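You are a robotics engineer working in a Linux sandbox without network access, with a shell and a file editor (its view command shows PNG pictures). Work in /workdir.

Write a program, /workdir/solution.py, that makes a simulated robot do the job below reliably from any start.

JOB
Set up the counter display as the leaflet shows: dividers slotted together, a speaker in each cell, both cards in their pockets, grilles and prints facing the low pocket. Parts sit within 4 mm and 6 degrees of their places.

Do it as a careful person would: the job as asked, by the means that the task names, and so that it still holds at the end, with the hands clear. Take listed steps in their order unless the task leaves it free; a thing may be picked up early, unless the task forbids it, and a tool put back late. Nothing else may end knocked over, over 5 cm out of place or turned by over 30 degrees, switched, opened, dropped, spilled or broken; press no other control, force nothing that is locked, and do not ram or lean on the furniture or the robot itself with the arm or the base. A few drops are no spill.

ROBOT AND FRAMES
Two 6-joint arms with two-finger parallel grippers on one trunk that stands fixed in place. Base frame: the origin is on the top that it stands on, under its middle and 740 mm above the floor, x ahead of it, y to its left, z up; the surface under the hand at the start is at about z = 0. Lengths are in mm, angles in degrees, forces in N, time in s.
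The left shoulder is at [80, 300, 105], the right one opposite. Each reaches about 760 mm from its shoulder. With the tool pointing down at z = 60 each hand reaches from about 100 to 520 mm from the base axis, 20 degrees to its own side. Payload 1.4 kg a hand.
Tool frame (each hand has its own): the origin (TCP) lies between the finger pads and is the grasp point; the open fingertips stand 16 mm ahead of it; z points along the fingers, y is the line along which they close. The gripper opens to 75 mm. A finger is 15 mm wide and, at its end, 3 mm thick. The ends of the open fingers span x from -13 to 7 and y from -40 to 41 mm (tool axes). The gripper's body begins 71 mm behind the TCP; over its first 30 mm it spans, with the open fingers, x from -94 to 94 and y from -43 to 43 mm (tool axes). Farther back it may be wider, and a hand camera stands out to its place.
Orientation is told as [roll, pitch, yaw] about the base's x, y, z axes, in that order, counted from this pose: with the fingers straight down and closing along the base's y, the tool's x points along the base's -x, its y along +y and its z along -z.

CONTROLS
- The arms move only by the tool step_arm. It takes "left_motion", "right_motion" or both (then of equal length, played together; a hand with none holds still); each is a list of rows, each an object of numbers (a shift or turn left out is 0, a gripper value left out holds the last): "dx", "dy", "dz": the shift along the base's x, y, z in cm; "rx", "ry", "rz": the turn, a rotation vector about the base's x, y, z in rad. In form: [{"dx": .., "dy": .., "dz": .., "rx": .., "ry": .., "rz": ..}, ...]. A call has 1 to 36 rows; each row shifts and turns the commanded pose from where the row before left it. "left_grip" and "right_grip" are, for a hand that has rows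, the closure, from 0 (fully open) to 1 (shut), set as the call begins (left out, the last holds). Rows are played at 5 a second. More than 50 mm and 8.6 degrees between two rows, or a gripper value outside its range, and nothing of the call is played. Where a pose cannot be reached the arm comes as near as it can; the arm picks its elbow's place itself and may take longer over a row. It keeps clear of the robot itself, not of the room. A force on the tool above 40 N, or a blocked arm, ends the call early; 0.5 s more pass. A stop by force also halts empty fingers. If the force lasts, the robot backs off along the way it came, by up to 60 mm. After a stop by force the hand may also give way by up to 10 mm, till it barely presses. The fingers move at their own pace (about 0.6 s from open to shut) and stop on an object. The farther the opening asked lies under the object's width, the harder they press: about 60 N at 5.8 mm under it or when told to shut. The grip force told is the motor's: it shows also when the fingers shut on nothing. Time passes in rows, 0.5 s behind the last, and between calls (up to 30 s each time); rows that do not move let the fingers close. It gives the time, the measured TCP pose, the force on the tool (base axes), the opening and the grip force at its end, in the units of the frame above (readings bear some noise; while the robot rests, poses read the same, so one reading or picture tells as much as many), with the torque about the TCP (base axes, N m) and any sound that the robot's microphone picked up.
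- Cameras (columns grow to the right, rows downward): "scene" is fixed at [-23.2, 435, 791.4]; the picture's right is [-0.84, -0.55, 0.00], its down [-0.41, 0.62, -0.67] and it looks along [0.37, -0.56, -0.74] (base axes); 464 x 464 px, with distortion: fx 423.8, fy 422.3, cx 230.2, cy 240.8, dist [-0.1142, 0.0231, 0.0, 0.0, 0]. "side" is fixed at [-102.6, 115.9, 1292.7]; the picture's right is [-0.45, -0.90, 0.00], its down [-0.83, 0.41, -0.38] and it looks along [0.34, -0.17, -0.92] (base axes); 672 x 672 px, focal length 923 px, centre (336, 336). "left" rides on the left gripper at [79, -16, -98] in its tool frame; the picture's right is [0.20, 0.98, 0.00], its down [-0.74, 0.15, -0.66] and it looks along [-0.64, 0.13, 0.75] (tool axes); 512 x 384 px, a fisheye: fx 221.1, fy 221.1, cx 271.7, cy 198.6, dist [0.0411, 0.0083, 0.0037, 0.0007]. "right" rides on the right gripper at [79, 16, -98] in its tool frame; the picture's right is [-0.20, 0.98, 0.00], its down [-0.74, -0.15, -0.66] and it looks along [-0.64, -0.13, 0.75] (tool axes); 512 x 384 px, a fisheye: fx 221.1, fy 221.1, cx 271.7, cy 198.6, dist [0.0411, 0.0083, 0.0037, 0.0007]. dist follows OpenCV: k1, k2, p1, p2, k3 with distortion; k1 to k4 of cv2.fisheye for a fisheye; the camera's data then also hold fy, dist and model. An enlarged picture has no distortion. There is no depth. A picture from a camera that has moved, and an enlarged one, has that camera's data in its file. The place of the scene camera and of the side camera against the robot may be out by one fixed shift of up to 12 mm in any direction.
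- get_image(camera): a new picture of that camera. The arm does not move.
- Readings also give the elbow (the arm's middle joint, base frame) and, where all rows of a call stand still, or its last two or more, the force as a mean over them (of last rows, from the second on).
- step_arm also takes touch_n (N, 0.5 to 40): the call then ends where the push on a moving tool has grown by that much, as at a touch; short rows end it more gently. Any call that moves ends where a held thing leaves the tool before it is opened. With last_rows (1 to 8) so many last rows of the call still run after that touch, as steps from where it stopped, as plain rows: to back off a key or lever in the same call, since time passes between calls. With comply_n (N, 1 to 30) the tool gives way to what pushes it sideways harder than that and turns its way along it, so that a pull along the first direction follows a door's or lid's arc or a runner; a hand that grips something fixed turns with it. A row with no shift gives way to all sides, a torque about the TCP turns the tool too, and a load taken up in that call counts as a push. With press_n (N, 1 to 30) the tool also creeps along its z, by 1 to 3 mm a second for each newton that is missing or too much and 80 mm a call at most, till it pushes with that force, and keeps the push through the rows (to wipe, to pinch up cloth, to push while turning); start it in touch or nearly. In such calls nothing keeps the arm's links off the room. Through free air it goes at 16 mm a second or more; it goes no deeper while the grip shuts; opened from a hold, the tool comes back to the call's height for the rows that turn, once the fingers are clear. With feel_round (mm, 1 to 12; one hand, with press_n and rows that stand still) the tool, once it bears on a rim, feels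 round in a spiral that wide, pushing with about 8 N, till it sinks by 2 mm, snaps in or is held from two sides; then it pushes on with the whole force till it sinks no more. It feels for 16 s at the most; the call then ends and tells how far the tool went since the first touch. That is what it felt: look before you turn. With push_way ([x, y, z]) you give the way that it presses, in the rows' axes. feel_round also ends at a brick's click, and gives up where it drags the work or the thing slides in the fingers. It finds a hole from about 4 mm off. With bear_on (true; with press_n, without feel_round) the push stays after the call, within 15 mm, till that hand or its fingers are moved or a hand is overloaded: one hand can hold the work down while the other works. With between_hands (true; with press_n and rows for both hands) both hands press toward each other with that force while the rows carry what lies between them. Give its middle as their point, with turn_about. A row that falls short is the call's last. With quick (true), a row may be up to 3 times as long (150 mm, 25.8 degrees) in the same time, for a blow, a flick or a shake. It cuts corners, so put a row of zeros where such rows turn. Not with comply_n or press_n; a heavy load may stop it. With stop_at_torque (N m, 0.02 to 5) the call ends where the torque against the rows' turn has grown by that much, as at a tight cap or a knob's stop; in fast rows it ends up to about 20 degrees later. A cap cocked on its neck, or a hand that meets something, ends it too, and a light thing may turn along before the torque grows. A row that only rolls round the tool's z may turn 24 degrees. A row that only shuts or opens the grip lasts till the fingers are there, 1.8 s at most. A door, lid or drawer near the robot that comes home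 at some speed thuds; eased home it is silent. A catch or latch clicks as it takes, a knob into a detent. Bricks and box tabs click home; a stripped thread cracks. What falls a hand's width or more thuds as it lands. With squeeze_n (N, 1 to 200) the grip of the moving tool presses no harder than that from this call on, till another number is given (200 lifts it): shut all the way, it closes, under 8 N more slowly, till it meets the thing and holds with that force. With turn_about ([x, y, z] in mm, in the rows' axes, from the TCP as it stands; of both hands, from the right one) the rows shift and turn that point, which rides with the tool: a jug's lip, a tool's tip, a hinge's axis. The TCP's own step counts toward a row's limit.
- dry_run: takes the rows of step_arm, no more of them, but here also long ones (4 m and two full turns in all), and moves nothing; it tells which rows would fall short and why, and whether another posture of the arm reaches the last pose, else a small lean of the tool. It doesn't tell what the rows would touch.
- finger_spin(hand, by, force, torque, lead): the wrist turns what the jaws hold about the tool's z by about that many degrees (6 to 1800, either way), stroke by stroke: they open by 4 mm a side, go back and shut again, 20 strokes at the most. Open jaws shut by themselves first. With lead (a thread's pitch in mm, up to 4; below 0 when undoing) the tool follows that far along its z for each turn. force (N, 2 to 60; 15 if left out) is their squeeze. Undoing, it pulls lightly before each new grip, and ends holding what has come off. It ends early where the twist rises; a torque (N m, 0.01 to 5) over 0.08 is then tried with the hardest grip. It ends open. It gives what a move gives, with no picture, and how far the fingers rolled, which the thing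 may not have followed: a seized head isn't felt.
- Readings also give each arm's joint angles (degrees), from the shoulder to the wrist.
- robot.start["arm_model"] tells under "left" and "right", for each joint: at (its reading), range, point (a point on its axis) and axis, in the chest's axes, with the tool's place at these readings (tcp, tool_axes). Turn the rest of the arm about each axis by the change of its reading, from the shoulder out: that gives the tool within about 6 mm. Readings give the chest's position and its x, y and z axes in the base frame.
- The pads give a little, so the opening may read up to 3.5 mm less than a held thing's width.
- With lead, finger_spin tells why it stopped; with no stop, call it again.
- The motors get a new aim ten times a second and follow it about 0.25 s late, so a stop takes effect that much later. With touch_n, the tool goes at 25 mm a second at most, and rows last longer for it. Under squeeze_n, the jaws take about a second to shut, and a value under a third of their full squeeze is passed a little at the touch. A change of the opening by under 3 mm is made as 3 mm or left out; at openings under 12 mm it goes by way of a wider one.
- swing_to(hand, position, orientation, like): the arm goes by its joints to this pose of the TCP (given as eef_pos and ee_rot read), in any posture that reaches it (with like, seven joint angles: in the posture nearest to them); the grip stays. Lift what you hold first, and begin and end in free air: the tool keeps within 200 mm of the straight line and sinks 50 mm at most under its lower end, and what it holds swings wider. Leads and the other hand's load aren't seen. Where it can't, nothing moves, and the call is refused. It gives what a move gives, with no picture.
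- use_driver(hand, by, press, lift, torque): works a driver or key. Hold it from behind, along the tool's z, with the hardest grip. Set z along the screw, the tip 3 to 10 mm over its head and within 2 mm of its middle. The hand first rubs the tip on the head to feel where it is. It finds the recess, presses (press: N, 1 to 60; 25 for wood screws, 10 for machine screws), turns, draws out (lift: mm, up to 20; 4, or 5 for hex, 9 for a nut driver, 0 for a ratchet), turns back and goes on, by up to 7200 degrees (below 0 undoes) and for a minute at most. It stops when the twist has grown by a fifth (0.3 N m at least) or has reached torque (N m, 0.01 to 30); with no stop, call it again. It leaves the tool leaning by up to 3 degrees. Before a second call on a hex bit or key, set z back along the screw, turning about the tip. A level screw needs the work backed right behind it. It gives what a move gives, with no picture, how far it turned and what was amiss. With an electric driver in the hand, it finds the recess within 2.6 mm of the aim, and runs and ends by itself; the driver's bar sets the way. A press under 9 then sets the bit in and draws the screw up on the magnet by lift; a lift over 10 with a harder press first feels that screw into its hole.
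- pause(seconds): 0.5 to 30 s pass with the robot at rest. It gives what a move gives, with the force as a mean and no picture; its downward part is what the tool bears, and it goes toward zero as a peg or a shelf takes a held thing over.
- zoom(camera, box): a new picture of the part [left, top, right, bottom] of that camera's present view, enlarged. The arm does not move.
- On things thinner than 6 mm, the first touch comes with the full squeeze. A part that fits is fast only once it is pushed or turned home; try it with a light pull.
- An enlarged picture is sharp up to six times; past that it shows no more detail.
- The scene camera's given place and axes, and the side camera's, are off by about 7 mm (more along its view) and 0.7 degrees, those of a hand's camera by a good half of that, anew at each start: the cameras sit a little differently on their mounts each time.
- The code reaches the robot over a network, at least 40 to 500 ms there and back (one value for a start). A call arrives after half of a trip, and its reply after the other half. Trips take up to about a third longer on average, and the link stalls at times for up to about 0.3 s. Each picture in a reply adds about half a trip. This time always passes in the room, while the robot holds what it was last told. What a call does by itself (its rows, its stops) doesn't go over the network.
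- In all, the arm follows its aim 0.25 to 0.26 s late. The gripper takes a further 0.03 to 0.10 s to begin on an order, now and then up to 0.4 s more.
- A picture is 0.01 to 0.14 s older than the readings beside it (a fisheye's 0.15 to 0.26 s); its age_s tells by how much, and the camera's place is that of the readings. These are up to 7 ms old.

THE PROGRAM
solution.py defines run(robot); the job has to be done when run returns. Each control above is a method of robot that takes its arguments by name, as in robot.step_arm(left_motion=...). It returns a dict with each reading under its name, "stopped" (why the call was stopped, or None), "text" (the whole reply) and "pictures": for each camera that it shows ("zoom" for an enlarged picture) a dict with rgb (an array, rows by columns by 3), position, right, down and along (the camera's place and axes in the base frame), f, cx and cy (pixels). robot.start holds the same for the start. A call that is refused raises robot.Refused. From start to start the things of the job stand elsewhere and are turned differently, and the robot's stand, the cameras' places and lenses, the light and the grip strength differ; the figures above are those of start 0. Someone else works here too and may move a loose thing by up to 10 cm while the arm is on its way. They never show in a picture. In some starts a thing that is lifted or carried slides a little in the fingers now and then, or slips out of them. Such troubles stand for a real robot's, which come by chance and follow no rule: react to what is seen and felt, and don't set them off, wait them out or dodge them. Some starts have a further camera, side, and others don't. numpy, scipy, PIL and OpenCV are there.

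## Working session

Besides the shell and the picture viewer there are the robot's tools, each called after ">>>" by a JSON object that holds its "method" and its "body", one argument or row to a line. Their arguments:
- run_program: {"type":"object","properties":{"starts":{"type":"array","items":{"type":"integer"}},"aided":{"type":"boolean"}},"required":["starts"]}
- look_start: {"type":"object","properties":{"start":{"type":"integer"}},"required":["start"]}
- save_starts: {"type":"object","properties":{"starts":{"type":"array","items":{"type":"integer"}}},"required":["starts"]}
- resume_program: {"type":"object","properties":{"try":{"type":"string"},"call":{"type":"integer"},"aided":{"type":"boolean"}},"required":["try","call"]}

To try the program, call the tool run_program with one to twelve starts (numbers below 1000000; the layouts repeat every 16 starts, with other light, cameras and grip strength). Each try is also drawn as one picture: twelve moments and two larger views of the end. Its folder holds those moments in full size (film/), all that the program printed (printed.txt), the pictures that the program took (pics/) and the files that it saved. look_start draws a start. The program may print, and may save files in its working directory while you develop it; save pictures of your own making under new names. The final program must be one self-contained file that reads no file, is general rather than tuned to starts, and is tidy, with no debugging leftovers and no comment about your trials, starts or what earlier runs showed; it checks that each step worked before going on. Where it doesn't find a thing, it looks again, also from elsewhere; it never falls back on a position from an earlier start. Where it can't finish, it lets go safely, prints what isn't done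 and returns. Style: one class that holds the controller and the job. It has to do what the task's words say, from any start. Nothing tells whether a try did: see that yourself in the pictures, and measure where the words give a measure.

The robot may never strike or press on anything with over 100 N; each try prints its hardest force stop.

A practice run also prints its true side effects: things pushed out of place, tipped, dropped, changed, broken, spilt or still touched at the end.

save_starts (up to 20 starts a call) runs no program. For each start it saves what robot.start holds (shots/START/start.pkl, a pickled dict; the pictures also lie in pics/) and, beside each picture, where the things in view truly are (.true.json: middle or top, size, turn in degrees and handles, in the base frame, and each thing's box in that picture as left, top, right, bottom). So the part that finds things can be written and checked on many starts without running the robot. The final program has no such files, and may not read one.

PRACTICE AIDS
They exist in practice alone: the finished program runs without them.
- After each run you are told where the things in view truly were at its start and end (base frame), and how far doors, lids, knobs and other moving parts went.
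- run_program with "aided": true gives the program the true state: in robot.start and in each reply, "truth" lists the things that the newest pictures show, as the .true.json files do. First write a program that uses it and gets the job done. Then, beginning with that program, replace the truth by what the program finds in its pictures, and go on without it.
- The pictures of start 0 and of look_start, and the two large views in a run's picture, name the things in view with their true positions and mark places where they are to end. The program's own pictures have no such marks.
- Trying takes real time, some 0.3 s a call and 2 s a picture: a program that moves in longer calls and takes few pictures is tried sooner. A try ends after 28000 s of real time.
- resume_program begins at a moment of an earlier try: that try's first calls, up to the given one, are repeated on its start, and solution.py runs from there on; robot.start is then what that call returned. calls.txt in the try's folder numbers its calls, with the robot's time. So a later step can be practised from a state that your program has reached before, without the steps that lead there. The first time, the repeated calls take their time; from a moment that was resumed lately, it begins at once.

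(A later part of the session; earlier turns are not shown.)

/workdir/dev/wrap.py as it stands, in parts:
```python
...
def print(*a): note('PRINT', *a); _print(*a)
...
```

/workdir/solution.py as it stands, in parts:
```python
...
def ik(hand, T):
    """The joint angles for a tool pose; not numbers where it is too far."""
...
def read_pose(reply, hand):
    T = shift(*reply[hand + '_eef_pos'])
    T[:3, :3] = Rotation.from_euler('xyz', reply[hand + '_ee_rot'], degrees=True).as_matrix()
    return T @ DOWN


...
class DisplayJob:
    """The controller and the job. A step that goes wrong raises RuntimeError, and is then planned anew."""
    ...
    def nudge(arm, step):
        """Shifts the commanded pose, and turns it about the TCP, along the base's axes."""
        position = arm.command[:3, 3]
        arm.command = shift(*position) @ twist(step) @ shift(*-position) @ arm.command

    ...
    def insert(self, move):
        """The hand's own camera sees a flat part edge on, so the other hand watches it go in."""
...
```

```bash
cd /workdir && cat dev/wrap.py dev/make.py dev/ev.py dev/lg.sh dev/ed.py; python3 dev/make.py wrap && wc -l solution.py
```

```text
# ---- development wrapper
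import pickle, copy, time, traceback
RESUME = None
ONLY = None
SAB = None
np.set_printoptions(precision=2, suppress=True, linewidth=170)
class Spy:
    def __init__(s, robot): s.r, s.start, s.n, s.calls, s.last, s.truth = robot, robot.start, 0, [], robot.start, {}
    def __getattr__(s, k):
        f = getattr(s.r, k)
        if isinstance(f, type): return f
        def call(**a):
            s.n += 1; r = f(**a)
            if 'clock' in r: s.last = r
            s.calls.append((s.n, k, a, {x: y for x, y in r.items() if x != 'pictures'}, {c: {x: y for x, y in p.items() if x != 'rgb'} for c, p in r.get('pictures', {}).items()}))
            return r
        return call
def snapshot(j):
    return copy.deepcopy(dict(x=j.x, P=np.float64(j.P), arms=j.arms, steps=j.steps, nodes={k: {a: b for a, b in vars(n).items() if a != 'kind'} for k, n in j.nodes.items()}))
def restore(j, s):
    s = copy.deepcopy(s); j.x, j.P, j.arms = s['x'], np.float64(s['P']), s['arms']
    for a, b in zip(itertools.chain(*j.steps), itertools.chain(*s['steps'])): a.part = b.part
    for a in j.arms.values(): a.watching = a.watching if isinstance(getattr(a, 'watching', None), str) else None
    for k, n in s['nodes'].items():
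        if not n['snags']: del n['snags']
        vars(j.nodes[k]).update(n)
def short(n): return ''.join(w[:3] for w in n.replace(' speaker', '').replace(' divider', '').replace(' card', '').split())
LOG = []
def note(*a): LOG.append(' '.join(str(x) for x in a))
_fit = fit
FITS = []
def fit(*a, **k):
    f = _fit(*a, **k); FITS.append(f); return f
class Dev(DisplayJob):
    looks, stages, line = [], {}, []
    def advance(s, *a):
        s.stages[s.robot.n] = snapshot(s); note('#%d STAGE' % s.robot.n); return super().advance(*a)
    def recover(s, *a):
        s.stages[s.robot.n] = snapshot(s); note('#%d RECOVER' % s.robot.n); return super().recover(*a)
    def look(s, camera, names, *a, **k):
        snap = snapshot(s); s.line = []; t = time.process_time()
        try: return super().look(camera, names, *a, **k)
        finally:
            s.looks.append((s.robot.n, camera, list(names), snap)); note('#%d look' % s.robot.n, camera, ' '.join(s.line), '%.1fs' % (time.process_time() - t))
    def track(s, view, name, *a, **k):
        FITS.clear(); s.sur = 0; r = super().track(view, name, *a, **k)
        if r is not None: s.line.append('%s%s:%s/%d%s' % ('' if r else '!', short(name), ','.join('%.0f.%.0f' % (100 * f.share, 9.99 * f.paint - .5) for f in FITS if f), FITS[0].count, '(%.0f)' % s.sur if s.sur > 12 else ''))
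        return r
    def surprise(s, *a):
        r = super().surprise(*a); s.sur = max(getattr(s, 'sur', 0), r); return r
    def hunt(s, view, name, *a, **k):
        FITS.clear(); r = super().hunt(view, name, *a, **k)
        if r or any(f and f.share > .55 for f in FITS): s.line.append('%s%s:%s' % ('+' if r else '?', short(name), ','.join('%.0f.%.0f' % (100 * f.share, 9.99 * f.paint - .5) for f in FITS if f)))
        return r
    def follow(s, hand, path, *a, **k):
        m = super().follow(hand, path, *a, **k)
        note('#%d' % s.robot.n, hand[0], 'to', s.pose(hand)[:3, 3].round(0), 'miss', m[:3].round(1), '%.1f' % norm(m[3:]), 'F', np.round(s.robot.last[hand + '_wrist_force']), '' if k.get('free', True) else 'contact'); return m
    def report(s, a):
        note('   feet', *(('x %.1f' % a[:, 0].mean(), 'y %.1f %.1f' % (a[:2, 1].mean(), a[2:, 1].mean()), 'z %.1f..%.1f' % (a[:, 2].min(), a[:, 2].max())) if a.ndim > 1 else ('final', a)))
    def grip(s, hand, opening, *a, **k):
        super().grip(hand, opening, *a, **k); note('#%d' % s.robot.n, hand[0], 'grip', round(opening, 1), '->', s.arms[hand].opening, s.robot.last[hand + '_grasp_force'])
    dropped = []
    def pick(s, move):
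        super().pick(move)
        if SAB and move.name in SPEAKERS and move.name not in s.dropped and len(s.dropped) < SAB:
            s.dropped.append(move.name); h = move.hand; T = s.pose(h)
            ways = [shift(z=dz) @ shift(*T[:3, 3]) @ turn('z', az) @ turn('y', -65) @ turn('z', -az) @ shift(*-T[:3, 3]) @ T for az in np.random.default_rng(len(s.dropped)).permutation(np.arange(0, 360, 45)) for dz in (0, 25)]
            for G in ways:
                q = ik(h, G)
                if s.margin(h, q) > 5 and min(map(np.min, room(h, q[None], 60, s.bodies([move.name], [OTHER[h]]), floor=40))) > 15:
                    s.travel(h, G); s.play(h, [{'dz': 0.}] * 4, **{h + '_grip': 0.}); raise RuntimeError('SABOTAGE')
    def watch(s, hand, names):
        super().watch(hand, names); note('   watch', hand, s.arms[hand].watching)
    def plan(s, name, *a, **k):
        t = time.process_time(); m = super().plan(name, *a, **k)
        note('plan', name, m and ('%.1f' % m.cost, m.hand, int(m.grasp), 'stop' if m.stop else 'direct'), '%.1fs' % (time.process_time() - t)); return m
_print = print
def print(*a): note('PRINT', *a); _print(*a)
def run(robot):
    spy = Spy(robot); t = time.time()
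    if RESUME:
        old = pickle.load(open(RESUME[0], 'rb')); spy.start = old['start']; spy.n = RESUME[1]
    j = Dev(spy)
    try:
        if RESUME: restore(j, old['stages'][RESUME[1]])
        else: j.prepare()
        for k, step in enumerate(j.steps):
            if ONLY and k not in ONLY: step.clear()
        j.build()
        j.finish()
    except Exception: note(traceback.format_exc()); _print(traceback.format_exc()[-600:])
    finally:
        start = {k: v for k, v in spy.start.items() if k != 'pictures'}; start['pictures'] = {c: dict(p, rgb=np.zeros(p['rgb'].shape[:2] + (0,))) for c, p in spy.start['pictures'].items()}
        note('end: calls', spy.n, 'clock', spy.last['clock'], 'real %.0f' % (time.time() - t), 'zero', *(j.x[a.zero] for a in j.arms.values()))
        pickle.dump(dict(start=start, calls=spy.calls, looks=j.looks, stages=j.stages, end=snapshot(j)), open('log.pkl', 'wb')); open('log.txt', 'w').write('\n'.join(LOG) + '\n')
import glob,sys,os
s=''.join(open(f).read() for f in sorted(glob.glob('/workdir/src/*.py')))
if sys.argv[1:]: s+=open('/workdir/dev/%s.py'%sys.argv[1]).read()
if sys.argv[2:]: s=s.replace('RESUME = None','RESUME = (%r, %s)'%(glob.glob('/workdir/runs/%s*'%sys.argv[2])[0]+'/log.pkl',sys.argv[3]))
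if os.environ.get('ONLY'): s=s.replace('ONLY = None','ONLY = '+os.environ['ONLY'])
if os.environ.get('SAB'): s=s.replace('SAB = None','SAB = '+os.environ['SAB'])
compile(s,'solution.py','exec');open('/workdir/solution.py','w').write(s)
# short summary of runs: ev.py TAG
import sys,glob,re
for d in sorted(glob.glob('/workdir/runs/%s*'%sys.argv[1])):
    try: L=open(d+'/log.txt').read().split('\n')
    except Exception: print(d,'no log');continue
    n=0;out=[];fin=0;wig=0
    for l in L:
        m=re.match(r'#(\d+)',l)
        if m: n=int(m[1])
        if l.startswith('PRINT'): out.append('%d:%s'%(n,l[6:].replace('Trouble: ','').replace('the ','').replace('where it should be','').replace('speaker ','')[:70]))
        if re.match(r'\w*(Error|Refused)',l): out.append('CRASH '+l[:150])
        fin+='feet final' in l
    print(d.split('/')[-1],'placed',fin,re.sub(r' zero.*','',L[-2]),'|',' | '.join(out))
#!/bin/bash
# lg.sh TAG FROM TO [width]: compact log between call numbers
f=$(ls -d /workdir/runs/$1* | head -1)/log.txt
awk -v a=${2:-0} -v b=${3:-99999} '/^#[0-9]/{n=substr($1,2)+0} n>=a&&n<=b' $f | sed -E 's/ \?[a-z0-9]+:[0-9.,-]+//g; s/\[ +/[/g; s/ +/ /g; s/\. / /g; s/\.\]/]/g; s/ [0-9.]+s$//' | cut -c1-${4:-170}
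def sub(f,a,b):
    f=f if '/' in f else [p for p in __import__('glob').glob('/workdir/src/%s_*.py'%f)][0]
    s=open(f).read();assert s.count(a)==1,(f,s.count(a),a);open(f,'w').write(s.replace(a,b))
1802 solution.py
```

>>> {"method": "run_program", "body": {
  "starts": [34,39,5,25]
}}

```text
start 34: the program ran to its end; ended at 670 s after 398 calls; force stops 0; side effects: none; picture: runs/028_start34/film.png
truly, at the start (base frame, mm): blue display tray middle [188.0, -54.0, 21.0], turned 1.0 degrees; long divider middle [365.0, -356.0, 21.0], turned -180.0 degrees; short divider middle [436.0, -292.0, 21.0], turned -180.0 degrees; short divider middle [294.0, -292.0, 21.0], turned -180.0 degrees; small red speaker middle [404.0, -211.0, 34.0], turned 146.0 degrees; small red speaker middle [227.0, 105.0, 34.0], turned -59.0 degrees; small yellow speaker middle [406.0, 10.0, 34.0], turned -133.0 degrees; small yellow speaker middle [353.0, 121.0, 34.0], turned -176.0 degrees; small blue speaker middle [420.0, -90.0, 34.0], turned 156.0 degrees; small blue speaker middle [363.0, 256.0, 34.0], turned -123.0 degrees; header card middle [365.0, -388.0, 74.0], turned -180.0 degrees; price card middle [300.0, -324.0, 24.0], turned -180.0 degrees; circuit board middle [375.0, -495.0, 22.0], turned -93.0 degrees; leaflet middle [616.0, -148.0, 133.0], turned -90.0 degrees; battery pack middle [245.0, -500.0, 8.0], turned -86.0 degrees; white battery clip middle [305.0, -535.0, 7.0], turned -90.0 degrees
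truly, at the end (base frame, mm): blue display tray middle [191.0, -45.0, 21.0], turned 2.0 degrees; long divider middle [191.0, -45.0, 19.0], turned -178.0 degrees; short divider middle [227.0, -43.0, 19.0], turned -87.0 degrees; short divider middle [155.0, -47.0, 19.0], turned -87.0 degrees; small red speaker middle [120.0, -79.0, 38.0], turned 3.0 degrees; small red speaker middle [118.0, -19.0, 38.0], turned 3.0 degrees; small yellow speaker middle [194.0, -74.0, 38.0], turned 2.0 degrees; small yellow speaker middle [191.0, -15.0, 38.0], turned 2.0 degrees; small blue speaker middle [264.0, -73.0, 38.0], turned 2.0 degrees; small blue speaker middle [260.0, -12.0, 38.0], turned 3.0 degrees; header card middle [187.0, 17.0, 72.0], turned 3.0 degrees; price card middle [193.0, -110.0, 22.0], turned 2.0 degrees; red wireless module middle [305.0, -468.0, 5.0], turned -90.0 degrees; battery pack middle [245.0, -500.0, 8.0], turned -86.0 degrees; circuit board middle [375.0, -495.0, 22.0], turned -93.0 degrees; white battery clip middle [305.0, -535.0, 7.0], turned -90.0 degrees
The display is set up.

start 39: the program ran to its end; ended at 601 s after 388 calls; force stops 0; side effects: none; picture: runs/028_start39/film.png
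truly, at the start (base frame, mm): blue display tray middle [250.0, -104.0, 21.0], turned -28.0 degrees; long divider middle [365.0, -356.0, 21.0], turned -180.0 degrees; short divider middle [436.0, -292.0, 21.0], turned -180.0 degrees; short divider middle [294.0, -292.0, 21.0], turned -180.0 degrees; small red speaker middle [439.0, -206.0, 34.0], turned -66.0 degrees; small red speaker middle [384.0, 205.0, 34.0], turned -103.0 degrees; small yellow speaker middle [454.0, -4.0, 34.0], turned -73.0 degrees; small yellow speaker middle [394.0, 94.0, 34.0], turned -112.0 degrees; small blue speaker middle [476.0, -106.0, 34.0], turned -51.0 degrees; small blue speaker middle [514.0, 182.0, 34.0], turned -99.0 degrees; header card middle [365.0, -388.0, 74.0], turned -180.0 degrees; price card middle [300.0, -324.0, 24.0], turned -180.0 degrees; circuit board middle [375.0, -495.0, 22.0], turned -93.0 degrees; leaflet middle [629.0, -130.0, 133.0], turned -90.0 degrees; battery pack middle [245.0, -500.0, 8.0], turned -86.0 degrees; torn driver middle [180.0, 580.0, 13.0], turned -90.0 degrees
truly, at the end (base frame, mm): blue display tray middle [257.0, -96.0, 21.0], turned -27.0 degrees; long divider middle [257.0, -96.0, 19.0], turned -27.0 degrees; short divider middle [289.0, -113.0, 19.0], turned -117.0 degrees; short divider middle [225.0, -80.0, 19.0], turned -116.0 degrees; small red speaker middle [206.0, -38.0, 38.0], turned -27.0 degrees; small red speaker middle [179.0, -91.0, 38.0], turned -27.0 degrees; small yellow speaker middle [270.0, -69.0, 38.0], turned -27.0 degrees; small yellow speaker middle [246.0, -122.0, 38.0], turned -27.0 degrees; small blue speaker middle [334.0, -102.0, 38.0], turned -27.0 degrees; small blue speaker middle [307.0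, -157.0, 38.0], turned -27.0 degrees; header card middle [286.0, -41.0, 72.0], turned -27.0 degrees; price card middle [227.0, -152.0, 22.0], turned -27.0 degrees; red wireless module middle [305.0, -468.0, 5.0], turned -90.0 degrees; battery pack middle [245.0, -500.0, 8.0], turned -86.0 degrees; white battery clip middle [305.0, -535.0, 7.0], turned -90.0 degrees; circuit board middle [375.0, -495.0, 22.0], turned -93.0 degrees
The display is set up.

start 5: the program ran to its end; ended at 549 s after 344 calls; force stops 0; side effects: none; picture: runs/028_start5/film.png
truly, at the start (base frame, mm): blue display tray middle [192.0, -127.0, 21.0], turned -78.0 degrees; long divider middle [365.0, -356.0, 21.0], turned -180.0 degrees; short divider middle [436.0, -292.0, 21.0], turned -180.0 degrees; short divider middle [294.0, -292.0, 21.0], turned -180.0 degrees; small red speaker middle [459.0, -170.0, 34.0], turned 138.0 degrees; small red speaker middle [351.0, -42.0, 34.0], turned 63.0 degrees; small yellow speaker middle [257.0, 212.0, 34.0], turned -79.0 degrees; small yellow speaker middle [367.0, 89.0, 34.0], turned -68.0 degrees; small blue speaker middle [451.0, -20.0, 34.0], turned -38.0 degrees; small blue speaker middle [406.0, 193.0, 34.0], turned 39.0 degrees; header card middle [365.0, -388.0, 74.0], turned -180.0 degrees; price card middle [300.0, -324.0, 24.0], turned -180.0 degrees; circuit board middle [375.0, -495.0, 22.0], turned -93.0 degrees; leaflet middle [629.0, -130.0, 133.0], turned -90.0 degrees; battery pack middle [245.0, -500.0, 8.0], turned -86.0 degrees; torn driver middle [180.0, 580.0, 13.0], turned -90.0 degrees
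truly, at the end (base frame, mm): blue display tray middle [200.0, -129.0, 21.0], turned -78.0 degrees; long divider middle [200.0, -129.0, 19.0], turned -78.0 degrees; short divider middle [207.0, -165.0, 19.0], turned -168.0 degrees; short divider middle [193.0, -95.0, 19.0], turned -169.0 degrees; small red speaker middle [216.0, -55.0, 38.0], turned -79.0 degrees; small red speaker middle [155.0, -64.0, 38.0], turned -78.0 degrees; small yellow speaker middle [173.0, -137.0, 38.0], turned -78.0 degrees; small yellow speaker middle [230.0, -124.0, 38.0], turned -79.0 degrees; small blue speaker middle [184.0, -205.0, 38.0], turned -78.0 degrees; small blue speaker middle [245.0, -194.0, 38.0], turned -78.0 degrees; header card middle [261.0, -116.0, 72.0], turned -78.0 degrees; price card middle [137.0, -143.0, 22.0], turned -78.0 degrees; red wireless module middle [305.0, -468.0, 5.0], turned -90.0 degrees; battery pack middle [245.0, -500.0, 8.0], turned -86.0 degrees; white battery clip middle [305.0, -535.0, 7.0], turned -90.0 degrees; circuit board middle [375.0, -495.0, 22.0], turned -93.0 degrees
The display is set up.

start 25: the program ran to its end; ended at 817 s after 464 calls; force stops 1, the hardest at 40 N; side effects: none; picture: runs/028_start25/film.png
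truly, at the start (base frame, mm): blue display tray middle [201.0, 78.0, 21.0], turned -69.0 degrees; long divider middle [365.0, -156.0, 21.0], turned -180.0 degrees; short divider middle [436.0, -92.0, 21.0], turned -180.0 degrees; short divider middle [294.0, -92.0, 21.0], turned -180.0 degrees; small red speaker middle [434.0, -31.0, 34.0], turned 5.0 degrees; small red speaker middle [219.0, 259.0, 34.0], turned -95.0 degrees; small yellow speaker middle [472.0, 177.0, 34.0], turned 74.0 degrees; small yellow speaker middle [298.0, 343.0, 34.0], turned 102.0 degrees; small blue speaker middle [414.0, 78.0, 34.0], turned -166.0 degrees; small blue speaker middle [396.0, 290.0, 34.0], turned -102.0 degrees; header card middle [365.0, -188.0, 74.0], turned -180.0 degrees; price card middle [300.0, -124.0, 24.0], turned -180.0 degrees; circuit board middle [375.0, -295.0, 22.0], turned -93.0 degrees; white battery clip middle [305.0, -335.0, 7.0], turned -90.0 degrees; red wireless module middle [305.0, -268.0, 5.0], turned -90.0 degrees; battery pack middle [245.0, -300.0, 8.0], turned -86.0 degrees
truly, at the end (base frame, mm): blue display tray middle [208.0, 86.0, 21.0], turned -69.0 degrees; long divider middle [208.0, 86.0, 19.0], turned -69.0 degrees; short divider middle [221.0, 53.0, 19.0], turned -159.0 degrees; short divider middle [195.0, 120.0, 19.0], turned -158.0 degrees; small red speaker middle [153.0, 142.0, 38.0], turned -69.0 degrees; small red speaker middle [211.0, 164.0, 38.0], turned -69.0 degrees; small yellow speaker middle [181.0, 76.0, 38.0], turned -69.0 degrees; small yellow speaker middle [236.0, 99.0, 38.0], turned -69.0 degrees; small blue speaker middle [205.0, 9.0, 38.0], turned -69.0 degrees; small blue speaker middle [262.0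, 29.0, 38.0], turned -69.0 degrees; header card middle [266.0, 110.0, 72.0], turned -69.0 degrees; price card middle [148.0, 63.0, 22.0], turned -69.0 degrees; white battery clip middle [305.0, -335.0, 7.0], turned -90.0 degrees; battery pack middle [245.0, -300.0, 8.0], turned -86.0 degrees; red wireless module middle [305.0, -268.0, 5.0], turned -90.0 degrees; circuit board middle [375.0, -295.0, 22.0], turned -93.0 degrees
Trouble: the right arm was stopped: stopped in row 25 (right hand): the force on the tool passed its limit at 40 N (the readings are from after the stop); the commanded pose is now the measured one.
Trouble: the right arm was stopped: out of reach.
Trouble: the right hand met something on its way to the short divider 2.
The display is set up.
```

```bash
cd /workdir && ls runs/028_start25 && python3 dev/ev.py 028 && grep -n "Trouble" runs/028_start25/log.txt | cut -c1-80
```

```text
calls.txt
film
film.png
log.pkl
log.txt
pics
printed.txt
solution.py
028_start25 placed 10 end: calls 464 clock 817.2 real 1024 | 153:right arm was stopped: stopped in row 25 (right hand): force on tool p | 179:right arm was stopped: out of reach. | 186:right hand met something on its way to short divider 2. | 464:The display is set up.
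028_start34 placed 11 end: calls 398 clock 669.5 real 808 | 398:The display is set up.
028_start39 placed 11 end: calls 388 clock 601.1 real 758 | 388:The display is set up.
028_start5 placed 11 end: calls 344 clock 548.4 real 716 | 344:The display is set up.
198:PRINT Trouble: the right arm was stopped: stopped in row 25 (right hand): th
234:PRINT Trouble: the right arm was stopped: out of reach.
244:PRINT Trouble: the right hand met something on its way to the short divider 
```

```bash
cd /workdir && dev/lg.sh 028_start25 100 260 200
```

```text
#100 look left tra:92.9,91.9/693 sho1:97.9,96.9/178
#101 look right tra:94.9,94.9/771 sho1:100.9/127
 feet x 3.6 y 2.1 2.2 z 36.0..37.9
#102 r to [209 108 76] miss [1.4 1.6 5.2] 0.8 F [-3 -6 2] 
#103 look left tra:91.9,91.9/694 sho1:98.9/179
#104 look right tra:94.9,94.9/767 sho1:100.9/127
 feet x 3.8 y 2.2 2.2 z 36.4..38.0
#105 r to [209 108 75] miss [1.3 1.7 4 ] 0.9 F [-2 -6 6] 
#106 look left tra:92.9,92.9/692 sho1:95.9,96.9/176
#107 look right tra:94.9,94.9/767 sho1:100.9/126
 feet x 3.8 y 2.3 2.2 z 36.2..38.0
#108 r to [209 108 75] miss [1.5 1.8 4.4] 1.0 F [-1 -1 8] 
#109 look left tra:92.9,92.9/690 sho1:94.9,94.9/176
#110 look right tra:94.9,94.9/767 sho1:99.9/125
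 feet x 3.8 y 2.3 2.3 z 36.2..37.9
#111 r to [209 109 74] miss [-1.6 1.1 16.2] 1.0 F [-1 -2 12] contact
 feet x 3.4 y 2.2 2.2 z 35.0..36.5
#113 r to [210 111 74] miss [-0.7 -0.5 15.6] 0.9 F [-2 -6 8] contact
#114 look left tra:91.9,91.9/693 sho1:98.9/174
#115 look right tra:95.9,94.9/767 sho1:100.9/128
 feet x 4.8 y 3.6 3.3 z 35.7..38.0
#116 r to [209 110 76] miss [3.5 3.7 5.4] 1.5 F [-0 1 8] 
#117 look left tra:92.9,92.9/687 sho1:97.9,97.9/174
#118 look right tra:95.9,95.9/766 sho1:100.9/128
 feet x 4.8 y 3.3 3.3 z 35.4..38.1
#119 r to [209 109 75] miss [1.9 3.9 3.9] 1.4 F [-1 -3 9] 
#120 look left tra:92.9,93.9/687 sho1:97.9/174
#121 look right tra:94.9,94.9/765 sho1:99.9/128
 feet x 4.6 y 3.3 3.3 z 35.4..37.9
#122 r to [209 109 75] miss [1.9 3.6 4.3] 1.2 F [-1 -4 9] 
#123 look left tra:92.9,92.9/691 sho1:97.9/176
#124 look right tra:94.9,94.9/777 sho1:100.9/128
 feet x 4.5 y 3.2 3.1 z 35.6..38.3
#125 r to [210 110 74] miss [-0 3.8 16.6] 1.7 F [-0 3 17] contact
 feet x 4.7 y 4.2 4.1 z 34.6..36.9
#127 r to [209 112 74] miss [2.3 2.2 15.4] 1.8 F [-2 -6 12] contact
#128 look left tra:92.9,92.9/687 sho1:95.9,95.9/172
#129 look right tra:94.9,94.9/774 sho1:100.9/127
 feet x 4.4 y 4.6 3.9 z 34.1..38.1
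#130 r to [209 110 75] miss [0.1 2.6 4.9] 1.3 F [-2 -5 8] 
#131 look left tra:92.9,92.9/685 sho1:97.9,98.9/176
#132 look right tra:94.9,94.9/765 sho1:100.9/128
 feet x 4.2 y 4.0 3.9 z 35.7..38.1
#133 r to [209 110 75] miss [-0.1 3.4 4.4] 1.0 F [-3 -4 10] 
#134 look left tra:92.9,92.9/687 sho1:97.9,97.9/177
#135 look right tra:90.9,90.9/770 sho1:100.9/128
 feet x 4.0 y 4.2 3.9 z 36.8..38.0
#136 r to [210 110 75] miss [-0.2 3.1 4.4] 1.1 F [-1 1 13] 
#137 look left tra:92.9,92.9/685 sho1:97.9,98.9/176
#138 look right tra:90.9,90.9/768 sho1:99.9/128
 feet x 3.9 y 4.1 3.8 z 36.4..37.9
#139 r to [208 110 70] miss [-4.8 1.8 12.4] 1.3 F [-1 -0 16] contact
 feet x 0.9 y 3.4 4.2 z 31.8..32.3
#141 r to [207 109 70] miss [-5.7 0.1 11.2] 1.5 F [-1 -5 11] contact
#142 look left tra:92.9,92.9/693 sho1:26.9,97.9/172(586)
#143 look right tra:95.9,95.9/751 sho1:98.9/112
 feet x 2.3 y 3.5 3.8 z 23.3..38.1
#144 r to [207 110 75] miss [-0.2 0.9 4.5] 0.9 F [0 -0 12] 
#145 look left tra:92.9,92.9/676 sho1:98.9/173
#146 look right tra:98.9/653 sho1:100.9/111
 feet x 1.7 y 3.5 3.6 z 36.4..38.1
#147 r to [209 110 76] miss [1.7 1.4 4.8] 1.1 F [-1 -4 11] 
#148 look left tra:92.9,92.9/680 sho1:98.9/175
#149 look right tra:98.9/649 sho1:99.9/111
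 feet x 1.6 y 3.4 3.5 z 36.6..38.2
#150 r to [209 110 76] miss [1.6 1.5 4.7] 1.0 F [1 -1 14] 
#151 look left tra:93.9,93.9/679 sho1:98.9/174
#152 look right tra:98.9/650 sho1:100.9/111
 feet x 1.4 y 3.3 3.4 z 36.7..38.2
#153 r to [206 109 68] miss [-2.6 -1 10.3] 0.8 F [-2 -1 15] contact
 feet x -2.2 y 2.6 3.5 z 29.9..30.9
PRINT Trouble: the right arm was stopped: stopped in row 25 (right hand): the force on the tool passed its limit at 40 N (the readings are from after the stop); the commanded pose is now the measured 
#154 RECOVER
#155 r grip 0 -> 2.0 54.3
#156 r to [205 105 89] miss [0.3 -0.4 -3.1] 0.4 F [-3 -7 -2] 
#156 STAGE
plan short divider 1 ('5.3', 'right', 232, 'direct')
#157 l to [265 375 242] miss [-1.8 -0.4 2.2] 0.8 F [-1 -1 -2] 
#158 r to [224 35 95] miss [-2.3 -3.5 -2.8] 1.1 F [-2 -2 -2] 
#159 look right tra:98.9/551(15) lon:94.9,93.9/153 sho1:73.9,100.9/113(174)
#160 r to [227 41 81] miss [-1 1.5 6 ] 0.5 F [1 2 2] 
#161 l to [158 160 135] miss [-0.9 2.1 1.2] 0.4 F [2 1 2] 
 watch left short divider 1
#162 look left tra:87.9,89.9/507(13) lon:95.9,96.9/77(26) sho1:89.9,90.9/112
#163 look right tra:99.9/614 lon:95.9,97.9/142 sho1:100.9/124
#164 r to [229 42 70] miss [-0.9 0.4 -1.6] 0.2 F [-3 -4 -1] 
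#165 look left tra:91.9,91.9/512 sho1:90.9,91.9/155
#166 look right tra:99.9/570 sho1:97.9,98.9/124
 feet x -0.1 y 1.1 1.1 z 31.5..31.5
#167 r to [230 43 71] miss [0.1 0.9 -0.4] 0.2 F [-1 -0 -1] 
#168 look left tra:91.9,91.9/503 sho1:90.9,91.9/145
#169 look right tra:99.9/567 sho1:98.9/124
 feet x 0.2 y 1.0 1.0 z 32.4..32.4
#170 r to [230 42 70] miss [-0.7 -0.5 -1.4] 0.4 F [3 4 1] 
#171 look left tra:91.9,91.9/506 sho1:86.9,87.9/155
#172 look right tra:99.9/551 sho1:100.9/125
 feet x -0.4 y -0.7 -0.6 z 31.0..31.4
#173 r to [232 44 58] miss [-0.7 0.2 -0.6] 0.5 F [1 2 2] contact
 feet x 1.7 y 0.0 0.6 z 19.3..20.0
#174 look left tra:92.9,92.9/551 sho1:88.9,88.9/157
#175 look right tra:99.9/547 sho1:100.9/118
 feet x 0.3 y 1.1 0.4 z 19.8..20.1
#176 r to [231 43 38] miss [-0.3 0.1 2.9] 0.2 F [2 5 5] contact
#177 look left tra:87.9,87.9/463 sho1:92.9,92.9/83
#178 look right tra:100.9/433 sho1:100.9/65
 feet x -0.4 y -0.1 -0.1 z 0.1..0.5
#179 r grip 18.0 -> 18.0 0.0
PRINT Trouble: the right arm was stopped: out of reach.
#180 RECOVER
#180 STAGE
plan short divider 2 ('0.4', 'right', 99, 'direct')
#181 l to [268 375 238] miss [1.9 0 -2.2] 0.4 F [-0 -2 -2] 
#182 r to [286 -116 117] miss [-6.4 -14.4 0.8] 4.5 F [2 2 2] 
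#183 look right rac:96.9,95.9/262 pri:99.9/199 sho2:100.9/117
#184 r to [293 -117 67] miss [-4.9 -12.6 -1 ] 2.1 F [-1 -0 1] 
#185 look right sho2:100.9/79
#186 r to [294 -116 51] miss [-7.4 -12.6 13.3] 2.0 F [-0 -1 11] 
PRINT Trouble: the right hand met something on its way to the short divider 2.
#186 RECOVER
#187 r to [287 -123 111] miss [0.8 -7.6 -3.1] 0.2 F [-0 -0 -4] 
#187 STAGE
plan short divider 2 ('1.2', 'right', 99, 'direct')
#188 r to [296 -108 115] miss [2.5 -3.7 0.3] 0.3 F [1 -0 1] 
#189 look right rac:95.9,94.9/306 pri:100.9/200 sho2:100.9/121
#190 r to [297 -106 68] miss [-1.2 -1.8 0.5] 0.2 F [-1 -0 1] 
#191 look right sho2:95.9,96.9/120
#192 r to [301 -106 36] miss [-0.3 -1 -0.8] 0.3 F [-1 0 2] 
#193 r grip 0 -> 2.1 53.9
#194 r to [301 -104 88] miss [-0.2 -0.1 -1.8] 0.2 F [-0 -1 -2] 
#195 look right sho2:100.9/69
#195 STAGE
plan short divider 2 ('0.8', 'right', 232, 'direct')
#196 r to [203 107 95] miss [0.7 -0.6 1 ] 0.4 F [-2 -6 -1] 
#197 look right tra:94.9,94.9/846 lon:97.9/156 sho1:99.9/115 sho2:98.9/124
#198 r to [203 108 71] miss [0.9 -0.4 -0.2] 0.4 F [2 3 1] 
#199 l to [332 345 184] miss [-1 -0.4 -0.7] 0.9 F [-1 2 1] 
 watch left short divider 2
#200 look left tra:94.9,94.9/638 lon:97.9,98.9/87(17) sho1:81.9,77.9/58 sho2:96.9,96.9/182
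#201 look right tra:94.9,94.9/765 lon:99.9/153 sho1:99.9/116 sho2:97.9,97.9/120
#202 r to [202 110 67] miss [-1.3 0.3 -1.1] 0.2 F [-0 -2 2] 
#203 look left tra:96.8,96.8/627 sho2:97.9/179
#204 look right tra:94.9,94.9/751 sho2:99.9/120
 feet x -0.2 y 1.0 0.8 z 32.3..32.8
#205 r to [203 110 67] miss [-0.6 -0.4 -0.4] 0.1 F [-2 -5 -2] 
#206 look left tra:95.8,95.8/629 sho2:96.9,97.9/178
#207 look right tra:94.9,94.9/751 sho2:100.9/122
 feet x -0.5 y 0.4 0.1 z 33.0..33.0
#208 r to [205 111 55] miss [-0.7 0.1 0.7] 0.1 F [-1 -0 2] contact
 feet x 2.0 y 0.5 0.5 z 20.7..20.8
#209 look left tra:94.9,95.9/593(18) sho2:95.9,94.9/146
#210 look right tra:93.9,93.9/710 sho2:98.9/112
 feet x 0.1 y -0.3 0.4 z 20.8..20.8
#211 r to [205 111 34] miss [-0.8 0.3 2.9] 0.1 F [2 3 3] contact
#212 look left tra:93.9,93.9/468 sho2:84.9,83.9/57
#213 look right tra:95.9,95.9/631 sho2:100.9/65
 feet x -0.6 y -0.3 0.2 z 0.4..0.6
#214 r grip 18.0 -> 18.1 0.0
#215 r to [197 108 115] miss [0.1 0.1 0.4] 0.2 F [-1 -6 -2] 
#216 look left tra:97.9/749 lon:99.9/174 sho1:83.9,82.9/113 sho2:99.9/111
#217 look right tra:92.9,92.9/841 lon:99.9/141 sho1:99.9/115 sho2:100.9/108
 feet final [0.36 0.06 0.27 0.02 -0.04 0.2 ]
#217 STAGE
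plan red speaker 1 ('1.7', 'right', 228, 'direct')
plan red speaker 2 ('0.6', 'left', 148, 'direct')
plan yellow speaker 1 ('4.0', 'left', 151, 'direct')
plan yellow speaker 2 ('0.5', 'left', 62, 'direct')
plan blue speaker 1 ('0.9', 'left', 188, 'direct')
plan blue speaker 2 ('0.9', 'left', 188, 'direct')
#218 r to [267 -372 242] miss [-0.2 2.6 1.1] 0.3 F [2 -0 3] 
#219 l to [316 322 112] miss [-0.6 -1.1 -1.6] 0.8 F [1 -1 1] 
#220 look left red2:96.9,97.9/132 yel2:99.9/141
#221 l to [316 327 78] miss [0.4 -0.1 0.6] 0.4 F [-0 -2 1] 
#222 look left yel2:99.9/141
#223 l to [316 329 53] miss [0.2 -1 -0.3] 0.4 F [-0 0 2] 
#224 l grip 0 -> 53.5 53.8
#225 l to [314 330 128] miss [-1.2 -0 0 ] 0.2 F [-2 -1 -4] 
#226 look left yel2:98.9/128
#226 STAGE
plan yellow speaker 2 ('0.7', 'left', 256, 'direct')
#227 l to [232 86 138] miss [1.3 0.5 -1.2] 1.0 F [-1 1 -2] 
#228 look left tra:92.9,93.9/436 lon:100.9/47 sho1:100.9/52 sho2:100.9/132 yel2:93.9,92.9/128
#229 l to [230 88 95] miss [0 1.5 -0.1] 0.6 F [0 -0 0] 
#230 l to [232 88 90] miss [-1.1 1.5 -1 ] 0.4 F [-1 -1 0] 
#231 look left tra:92.8,93.9/380 yel2:94.9,93.9/125
 feet x -4.0 y -0.3 -0.7 z 30.7..31.6
#232 l to [233 86 91] miss [0.4 -0.9 0.5] 0.1 F [-3 4 -5] 
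#233 look left tra:92.9,92.9/376 yel2:81.9,80.9/128
 feet x -0.5 y 0.9 0.3 z 32.7..33.1
#234 l to [234 88 78] miss [-0.4 0.3 -0.1] 0.2 F [-1 -1 1] contact
 feet x -0.6 y 1.5 1.4 z 20.0..20.1
#235 look left tra:91.8,91.8/387 yel2:90.9,92.9/92
 feet x -1.9 y 1.5 1.1 z 19.4..19.8
#236 l to [233 87 59] miss [-0.4 0.7 4 ] 0.2 F [1 -0 5] contact
#237 look left tra:92.7,92.7/459 yel2:93.9,90.9/82
 feet x -2.1 y 1.1 0.9 z 0.9..1.3
#238 l grip 58.0 -> 57.5 0.0
#239 l to [229 93 117] miss [-0.6 -1.1 2.4] 0.6 F [-1 -0 -2] 
#240 look left tra:90.8,90.8/627 lon:99.9/92 sho1:98.9/60 sho2:24.8,95.9/123(1706) yel2:94.9,95.9/108
 feet final [-2.07 0.24 -1.2 -0.14 -0.02 0.73]
#240 STAGE
#241 l to [184 103 117] miss [0.4 0.3 1.6] 0.4 F [1 -2 2] 
#242 look left tra:82.8,82.8/598 lon:98.9/93 sho1:100.9/54 sho2:81.9,81.9/103 yel2:71.9,75.9,83.9/84
#243 l to [183 102 67] miss [-0.1 0.4 -0.3] 0.5 F [1 1 1] 
#244 look left sho2:86.9,86.9/107
#245 l to [183 102 35] miss [0.1 0.4 -0.3] 0.5 F [0 1 2] 
#246 l grip 0 -> 2.3 54.7
#247 l to [183 103 35] miss [0.3 0.2 0.8] 0.6 F [1 -2 1] contact
#248 l grip 20.0 -> 20.4 0.0
#249 l to [183 102 116] miss [0.9 -0.4 0.8] 0.5 F [0 -0 -2] 
#250 look left tra:85.8,84.8/610 sho2:86.9,83.9/84
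#250 STAGE
plan red speaker 1 ('3.0', 'left', 100, 'direct')
plan red speaker 2 ('0.9', 'left', 62, 'direct')
plan blue speaker 1 ('0.9', 'left', 188, 'direct')
plan blue speaker 2 ('0.9', 'left', 188, 'direct')
#251 l to [233 263 116] miss [-0.2 0.5 1.5] 0.3 F [1 -1 2] 
#252 look left tra:87.9,87.9/544 red2:96.9,97.9/148
#253 l to [232 256 78] miss [0.4 -1.1 0 ] 0.4 F [0 1 1] 
#254 look left red2:91.9,90.9/144
#255 l to [231 253 54] miss [-0.5 -0.6 -0.3] 0.2 F [1 1 1] 
#256 l grip 0 -> 53.5 53.9
#257 l to [230 253 125] miss [-0.2 0.6 -2.7] 0.6 F [-1 1 -3] 
#258 look left red2:91.9,92.9/134
#258 STAGE
plan red speaker 2 ('0.9', 'left', 256, 'direct')
#259 l to [208 156 138] miss [0.1 1 -1.4] 0.5 F [-2 3 -2] 
#260 look left tra:96.7,95.7/399 sho2:100.9/53 red2:94.9,90.9/135
```

```bash
cd /workdir && dev/lg.sh 028_start25 60 100 200
```

```text
#60 r to [436 -109 119] miss [0.8 -0 4.1] 0.5 F [-6 -2 -2] 
#61 look right rac:94.9,93.9/353(14) sho1:97.9,98.9/126 red1:98.9/120(51)
#62 r to [440 -111 67] miss [-0.1 1.3 -0.4] 0.2 F [0 1 2] 
#63 look right sho1:99.9/127
#64 r to [443 -111 38] miss [-0 0.7 2.3] 0.3 F [-0 1 2] 
#65 r grip 0 -> 2.0 53.6
#66 r to [443 -113 89] miss [-1.3 -0.9 -3.8] 0.4 F [-4 -2 -2] 
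#67 look right sho1:100.9/73
#67 STAGE
plan short divider 1 ('0.3', 'right', 232, 'direct')
#68 r to [204 104 96] miss [1.1 -0 -1.4] 0.2 F [1 2 3] 
#69 look right tra:93.9,93.9/842(16) lon:97.9/159 sho1:100.9/128
#70 r to [205 103 74] miss [1.8 -0.6 -1.1] 0.3 F [2 6 1] 
#71 l to [275 421 122] miss [-1 -0.7 -2.9] 0.6 F [0 -2 1] 
 watch left short divider 1
#72 look left tra:92.9,92.9/706 lon:97.9,99.9/118 sho1:98.9/176
#73 look right tra:93.9,93.9/779 lon:98.9/148 sho1:100.9/127
#74 r to [205 106 76] miss [-0.9 0.9 4.7] 0.7 F [-3 -5 -1] 
#75 look left tra:93.9,93.9/704 sho1:97.9/173
#76 look right tra:94.9,93.9/786 sho1:100.9/126
 feet x 1.0 y 1.7 1.9 z 37.6..38.5
#77 r to [206 107 75] miss [-0.1 1.7 4.3] 0.6 F [-0 0 4] 
#78 look left tra:92.9,92.9/705 sho1:96.9,97.9/171
#79 look right tra:93.9,93.9/772 sho1:99.9/126
 feet x 1.1 y 2.0 1.9 z 37.0..38.1
#80 r to [206 107 75] miss [-0.3 1.8 4.5] 0.7 F [-1 -1 3] 
#81 look left tra:93.9,93.9/705 sho1:99.9/170
#82 look right tra:93.9,93.9/770 sho1:99.9/125
 feet x 1.3 y 2.0 1.9 z 36.8..38.2
#83 r to [206 107 74] miss [-2.3 0.1 16.2] 1.5 F [-1 2 10] contact
 feet x 1.4 y 1.6 2.3 z 34.6..36.7
#85 r to [208 108 74] miss [-0.2 0 15.9] 1.6 F [-2 -7 5] contact
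#86 look left tra:92.9,93.9/698 sho1:97.9/175
#87 look right tra:93.9,93.9/767 sho1:99.9/128
 feet x 3.4 y 2.7 2.7 z 35.9..38.1
#88 r to [207 106 76] miss [1 0.5 5.5] 0.8 F [-0 -5 1] 
#89 look left tra:91.9,91.9/710 sho1:95.9,95.9/176
#90 look right tra:93.9,93.9/773 sho1:99.9/126
 feet x 1.5 y 1.2 0.6 z 36.6..38.1
#91 r to [206 106 75] miss [1.2 0.4 4.2] 0.7 F [0 2 6] 
#92 look left tra:92.9,92.9/701 sho1:98.9/176
#93 look right tra:94.9,94.9/773 sho1:100.9/128
 feet x 1.7 y 0.2 0.6 z 36.6..38.1
#94 r to [207 106 75] miss [0.9 0.5 4.3] 0.7 F [-0 -2 5] 
#95 look left tra:92.9,92.9/699 sho1:98.9/176
#96 look right tra:93.9,93.9/773 sho1:99.9/126
 feet x 1.7 y 0.7 0.7 z 36.5..38.2
#97 r to [207 106 74] miss [-1.6 -0.5 16.6] 1.0 F [-0 2 13] contact
 feet x 1.7 y 0.6 0.9 z 35.3..37.0
#99 r to [209 108 74] miss [-0.5 -1 15.8] 1.1 F [-2 -6 6] contact
#100 look left tra:92.9,91.9/693 sho1:97.9,96.9/178
```

```bash
cd /workdir && python3 - <<'E'
import pickle,glob
from types import SimpleNamespace
L=pickle.load(open('runs/028_start25/log.pkl','rb'))
for c in L['calls']:
    if c[0] in (179,180,181,182):
        print(c[0],c[1],{k:(len(v) if isinstance(v,list) else v) for k,v in c[2].items()})
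        if c[0] in (180,182):
            print(c[3]['text'][:1500])
            if c[0]==180: print(c[2])
# all 'out of reach' messages in all runs
import re,collections
cnt=collections.Counter()
for f in sorted(glob.glob('runs/02*/log.pkl')):
    try: L=pickle.load(open(f,'rb'))
    except Exception as e: continue
    for c in L['calls']:
        t=c[3].get('text','')
        if 'out of reach' in t or 'fell short' in t or 'short' in t: print(f,c[0],t[:300].replace('\n',' '))
E
```

```text
179 step_arm {'right_motion': 3, 'right_grip': 0.76}
180 step_arm {'right_motion': 10}
clock: 311.2
left_eef_pos: [154.5, 170.0, 129.3]
left_ee_rot: [12.4, -33.6, -142.4]
left_wrist_force: [1.6, -0.1, 0.9]
left_torque: [0.05, -0.03, 0.03]
left_grip_width: 75.0
left_grasp_force: 0.1
left_joint angles: [31.0, -31.0, 0.0, 127.6, 83.4, 54.4, -107.6]
left_elbow: [-40.0, 360.0, 331.0]
right_eef_pos: [231.2, 83.8, 96.7]
right_ee_rot: [7.5, 5.7, 20.8]
right_wrist_force: [-7.2, -10.0, -5.1]
right_torque: [0.48, -0.32, -0.02]
right_grip_width: 18.0
right_grasp_force: 0.0
right_joint angles: [58.6, 43.2, 0.0, 53.1, 83.6, 80.6, 38.1]
right_elbow: [165.0, -129.0, 298.0]
right hand out of reach, approached as far as the arm can: row 7 (row 7: joint 4 at its end (1 is at the shoulder); short by 7.0 mm and 0.0 degrees)
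right joints allow a turn about the tool's z of: [80.0, 0.0]
chest position: [-0.1, -0.0, 105.0]
chest axes: [[1.0, 0.0, 0.0], [0.0, 1.0, 0.0], [0.0, 0.0, 1.0]]
stops so far: 1, the hardest at 40 N
{'right_motion': [{'dx': 0.31, 'dy': 0.07, 'dz': 1.8, 'rx': 0.0158, 'ry': -0.0093, 'rz': -0.0013}, {'dx': 0.08, 'dy': -0.0, 'dz': 0.98, 'rx': -0.0, 'ry': -0.0001, 'rz': -0.0001}, {'dx': 0.08, 'dy': -0.01, 'dz': 0.5, 'rx': -0.011, 'ry': 0.0065, 'rz': 0.0}, {'dx': 0.09, 'dy': -0.0, 'dz': 0.99, 'rx': -0.0001, 'ry': -0.0001, 'rz': 0.0}, {'dx': 0.11, 'dy': 0.04, 'dz': 0.99, 'rx': 0.0, 'ry': -0.0001, 'rz': -0.0}, {'dx': 0.08, 'dy': 0.0, 'dz': 0.98, 'rx': 0.0, 'ry': -0.0002, 'rz': -0.0}, {'dx': 0.08, 'dy': 0.04, 'dz': 0.66, 'rx': 0.0, 'ry': -0.0001, 'rz': -0.0}, {'dx': 0.07, 'dy': 0.01, 'dz': 0.66, 'rx': 0.0, 'ry': -0.0001, 'rz': -0.0}, {'dx': 0.05, 'dy': -0.01, 'dz': 0.65, 'rx': -0.0, 'ry': -0.0001, 'rz': -0.0}, {'dx': -0.0, 'dy': -0.0, 'dz': -0.0, 'rx': -0.0, 'ry': 0.0, 'rz': -0.0}]}
181 step_arm {'left_motion': 24}
182 step_arm {'right_motion': 8, 'right_grip': np.float64(0.7333333333333334)}
clock: 320.5
left_eef_pos: [253.1, 380.7, 232.2]
left_ee_rot: [0.1, -22.0, 22.4]
left_wrist_force: [-1.0, -1.2, -2.1]
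left_torque: [-0.04, -0.01, -0.04]
left_grip_width: 75.0
left_grasp_force: 0.1
left_joint angles: [-22.6, -18.4, 0.0, 94.8, 81.7, 90.0, -0.2]
left_elbow: [1.2, 276.0, 355.1]
right_eef_pos: [286.2, -91.1, 122.6]
right_ee_rot: [2.8, -8.4, -2.8]
right_wrist_force: [2.5, 2.4, 2.3]
right_torque: [0.0, 0.03, 0.02]
right_grip_width: 21.0
right_grasp_force: 0.1
right_joint angles: [39.2, 7.3, 0.0, 96.6, 68.0, 93.5, 41.5]
right_elbow: [101.0, -266.0, 367.1]
right joints allow a turn about the tool's z of: [70.0, -170.0]
chest position: [-0.1, -0.0, 105.0]
chest axes: [[1.0, 0.0, 0.0], [0.0, 1.0, 0.0], [0.0, 0.0, 1.0]]
stops so far: 1, the hardest at 40 N
runs/028_start25/log.pkl 180 clock: 311.2 left_eef_pos: [154.5, 170.0, 129.3] left_ee_rot: [12.4, -33.6, -142.4] left_wrist_force: [1.6, -0.1, 0.9] left_torque: [0.05, -0.03, 0.03] left_grip_width: 75.0 left_grasp_force: 0.1 left_joint angles: [31.0, -31.0, 0.0, 127.6, 83.4, 54.4, -107.6] left_elbow: [-40.0, 360.0, 331.0] right
```

```bash
cd /workdir && cat dev/rp.py | head -30; python3 - <<'E'
import pickle,glob,sys
sys.path.insert(0,'.')
exec(open('runs/028_start25/solution.py').read().split('# ---- development wrapper')[0])
np.set_printoptions(precision=1,suppress=True,linewidth=170)
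L=pickle.load(open('runs/028_start25/log.pkl','rb'))
C={c[0]:c for c in L['calls']}
arm=Rec(command=read_pose(C[154][3],'right'))
for n in range(155,183):
    c=C[n]
    if c[1]!='step_arm' or 'right_motion' not in c[2]: continue
    for r in c[2]['right_motion']:
        DisplayJob.nudge(arm,np.r_[[10*r.get(k,0) for k in('dx','dy','dz')],np.degrees([r.get(k,0) for k in('rx','ry','rz')])])
        if n==180: print('   ',arm.command[:3,3],ik('right',arm.command))
    print(n,arm.command[:3,3],ik('right',arm.command),read_pose(c[3],'right')[:3,3],ik('right',read_pose(c[3],'right')),c[3]['right_wrist_force'])
print(L['end']['x'][:6],L['end']['x'][24:30])
E
```

```text
exec(open('/workdir/dev/lib.py').read())
exec(open('/workdir/dev/wrap.py').read().split('_print = print')[0])
class Run:
    def __init__(s,tag):
        s.dir=sorted(glob.glob('/workdir/runs/%s*'%tag))[0];vars(s).update(pickle.load(open(s.dir+'/log.pkl','rb')))
        s.call={c[0]:c for c in s.calls};s.snap={l[0]:l for l in s.looks};s.n=0;s.last=s.start;s.j=Dev(s)
        s.files=dict(zip([c[0] for c in s.calls if c[1]=='zoom'],sorted(glob.glob(s.dir+'/pics/*_zoom.png'),key=lambda f:int(f.split('/')[-1].split('_')[0]))))
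    def zoom(s,**k):
        p=dict(s.call[s.n][4]['zoom']);p['rgb']=cv2.imread(s.files[s.n])[:,:,::-1];return {'pictures':{'zoom':p}}
    def at(s,n):
        s.n=n;_,cam,names,snap=s.snap[n];restore(s.j,snap);return cam,names
    def redo(s,n):
        cam,names=s.at(n);LOG.clear();s.j.look(cam,names);return LOG[-1]
    def draw(s,n,names=None,redo=True,k=2,crop=None):
        cam,nm=s.at(n)
        if redo: print(s.redo(n)[:300])
        j=s.j;v=j.picture(cam);im=None
        for name in names or nm:
            if j.known(name): im=overlay(v,j.model(name),j.pose(name,v.camera),j.others(v,[name]),k,im,rad=14+k*2)
        if im is None: im=cv2.resize(bright(v.image[:,:,::-1],.6),None,fx=k,fy=k)
        if crop:
            p=project(v,apply(j.pose(crop,v.camera),j.model(crop).points))*k;c=(p.min(0)+p.max(0))/2;r=max(np.ptp(p,axis=0).max()*.6,30)
            im=cv2.getRectSubPix(im,(int(2*min(r,256*k)),)*2,tuple(np.clip(c,min(r,256*k),512*k-min(r,256*k)).astype(float)))
        im=np.ascontiguousarray(im);cv2.putText(im,str(n),(3,int(im.shape[0]/18)+3),0,im.shape[0]/600,(0,0,255),1+im.shape[0]//500);return im
if __name__=='__main__' and len(sys.argv)>3:
    R=Run(sys.argv[1]);ims=[]
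    for a in sys.argv[4:]:
        n,*crop=a.split(':');nm={short(t):t for t in R.j.nodes}
        ims.append(R.draw(int(n.rstrip('p')),None,not n.endswith('p'),4 if crop else 2,nm[crop[0]] if crop else None))
    montage(ims,int(sys.argv[2]),int(sys.argv[3]))
155 [182.7 131.8  71.7] [68.5 45.7 53.1 77.6 86.3 49.9] [182.7 131.7  71.9] [68.4 45.7 53.1 77.6 86.3 49.9] [1.4, 1.7, 1.7]
156 [182.5 131.3  98.2] [68.5 47.7 43.6 85.6 86.2 49.9] [182.8 130.8  97.3] [68.4 46.2 46.5 83.5 86.2 49.8] [-2.6, -6.9, -2.1]
158 [214.4  62.5 108. ] [61.3 30.5 69.7 75.3 86.9 42.8] [210.4  60.4 102.3] [61.5 30.8 70.6 75.3 86.7 43.1] [-2.2, -2.3, -1.5]
160 [214.1  68.   85.8] [59.6 38.  64.5 78.8 81.1 39.6] [212.4  67.8  88.4] [59.9 38.  63.8 79.7 81.5 39.8] [0.9, 2.2, 1.9]
164 [217.7  69.   76.4] [58.8 41.9 60.9 81.4 79.9 38.6] [214.5  68.2  76.4] [59.3 41.2 61.9 81.  80.3 39.1] [-3.1, -3.5, -0.7]
167 [218.7  68.5  82.5] [58.9 40.9 60.8 81.6 80.5 38.9] [215.2  68.4  77.3] [59.2 41.3 61.6 81.2 80.3 39.1] [-0.6, -0.1, -0.7]
170 [217.1  66.5  81.1] [59.  40.8 61.4 81.6 80.7 39.1] [214.4  67.3  76.6] [59.3 41.2 61.9 81.2 80.6 39.2] [2.8, 4.0, 1.0]
173 [220.2  68.6  61.4] [58.7 42.3 63.5 78.5 80.5 38.9] [217.3  69.1  64.7] [59.1 42.2 62.9 79.3 80.6 38.9] [0.8, 1.6, 1.8]
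176 [218.9  68.4  37.8] [58.8 42.8 67.9 73.6 80.4 38.3] [216.9  69.2  44.6] [59.2 42.4 67.  74.8 80.6 38.6] [1.8, 5.1, 5.0]
179 [218.9  68.4  37.8] [58.8 42.8 67.9 73.6 80.4 38.3] [216.6  68.   41.3] [59.1 42.  68.5 73.6 80.5 38.6] [-0.7, 0.3, 2.5]
    [222.   69.1  55.8] [58.5 41.8 65.4 76.2 80.4 38.1]
    [222.8  69.1  65.6] [58.4 41.8 63.1 78.5 80.4 38. ]
    [223.6  69.   70.6] [58.4 42.8 60.5 80.9 80.4 37.9]
    [224.5  69.   80.5] [58.3 43.  57.9 83.3 80.4 37.8]
    [225.6  69.4  90.4] [58.2 43.5 54.7 86.  80.5 37.7]
    [226.4  69.4 100.2] [58.1 44.1 51.5 88.6 80.5 37.7]
    [227.2  69.8 106.8] [58.  44.7 48.8 90.6 80.5 37.6]
    [227.9  69.9 113.4] [58.  45.4 46.1 92.7 80.5 37.5]
    [228.4  69.8 119.9] [57.9 46.1 43.3 94.7 80.5 37.5]
    [228.4  69.8 119.9] [57.9 46.1 43.3 94.7 80.5 37.5]
180 [228.4  69.8 119.9] [57.9 46.1 43.3 94.7 80.5 37.5] [231.2  83.8  96.7] [58.6 43.2 53.  83.6 80.6 38.2] [-7.2, -10.0, -5.1]
182 [290.5 -92.5 145.8] [38.6  7.4 91.2 72.6 93.8 41.5] [286.2 -91.1 122.6] [39.2  7.3 96.5 68.  93.5 41.5] [2.5, 2.4, 2.3]
[-2.5  1.3  0.1  3.9  1.8 -2.1] [ 2.6  0.3 -0.9 -2.1 -0.2  0.4]
```

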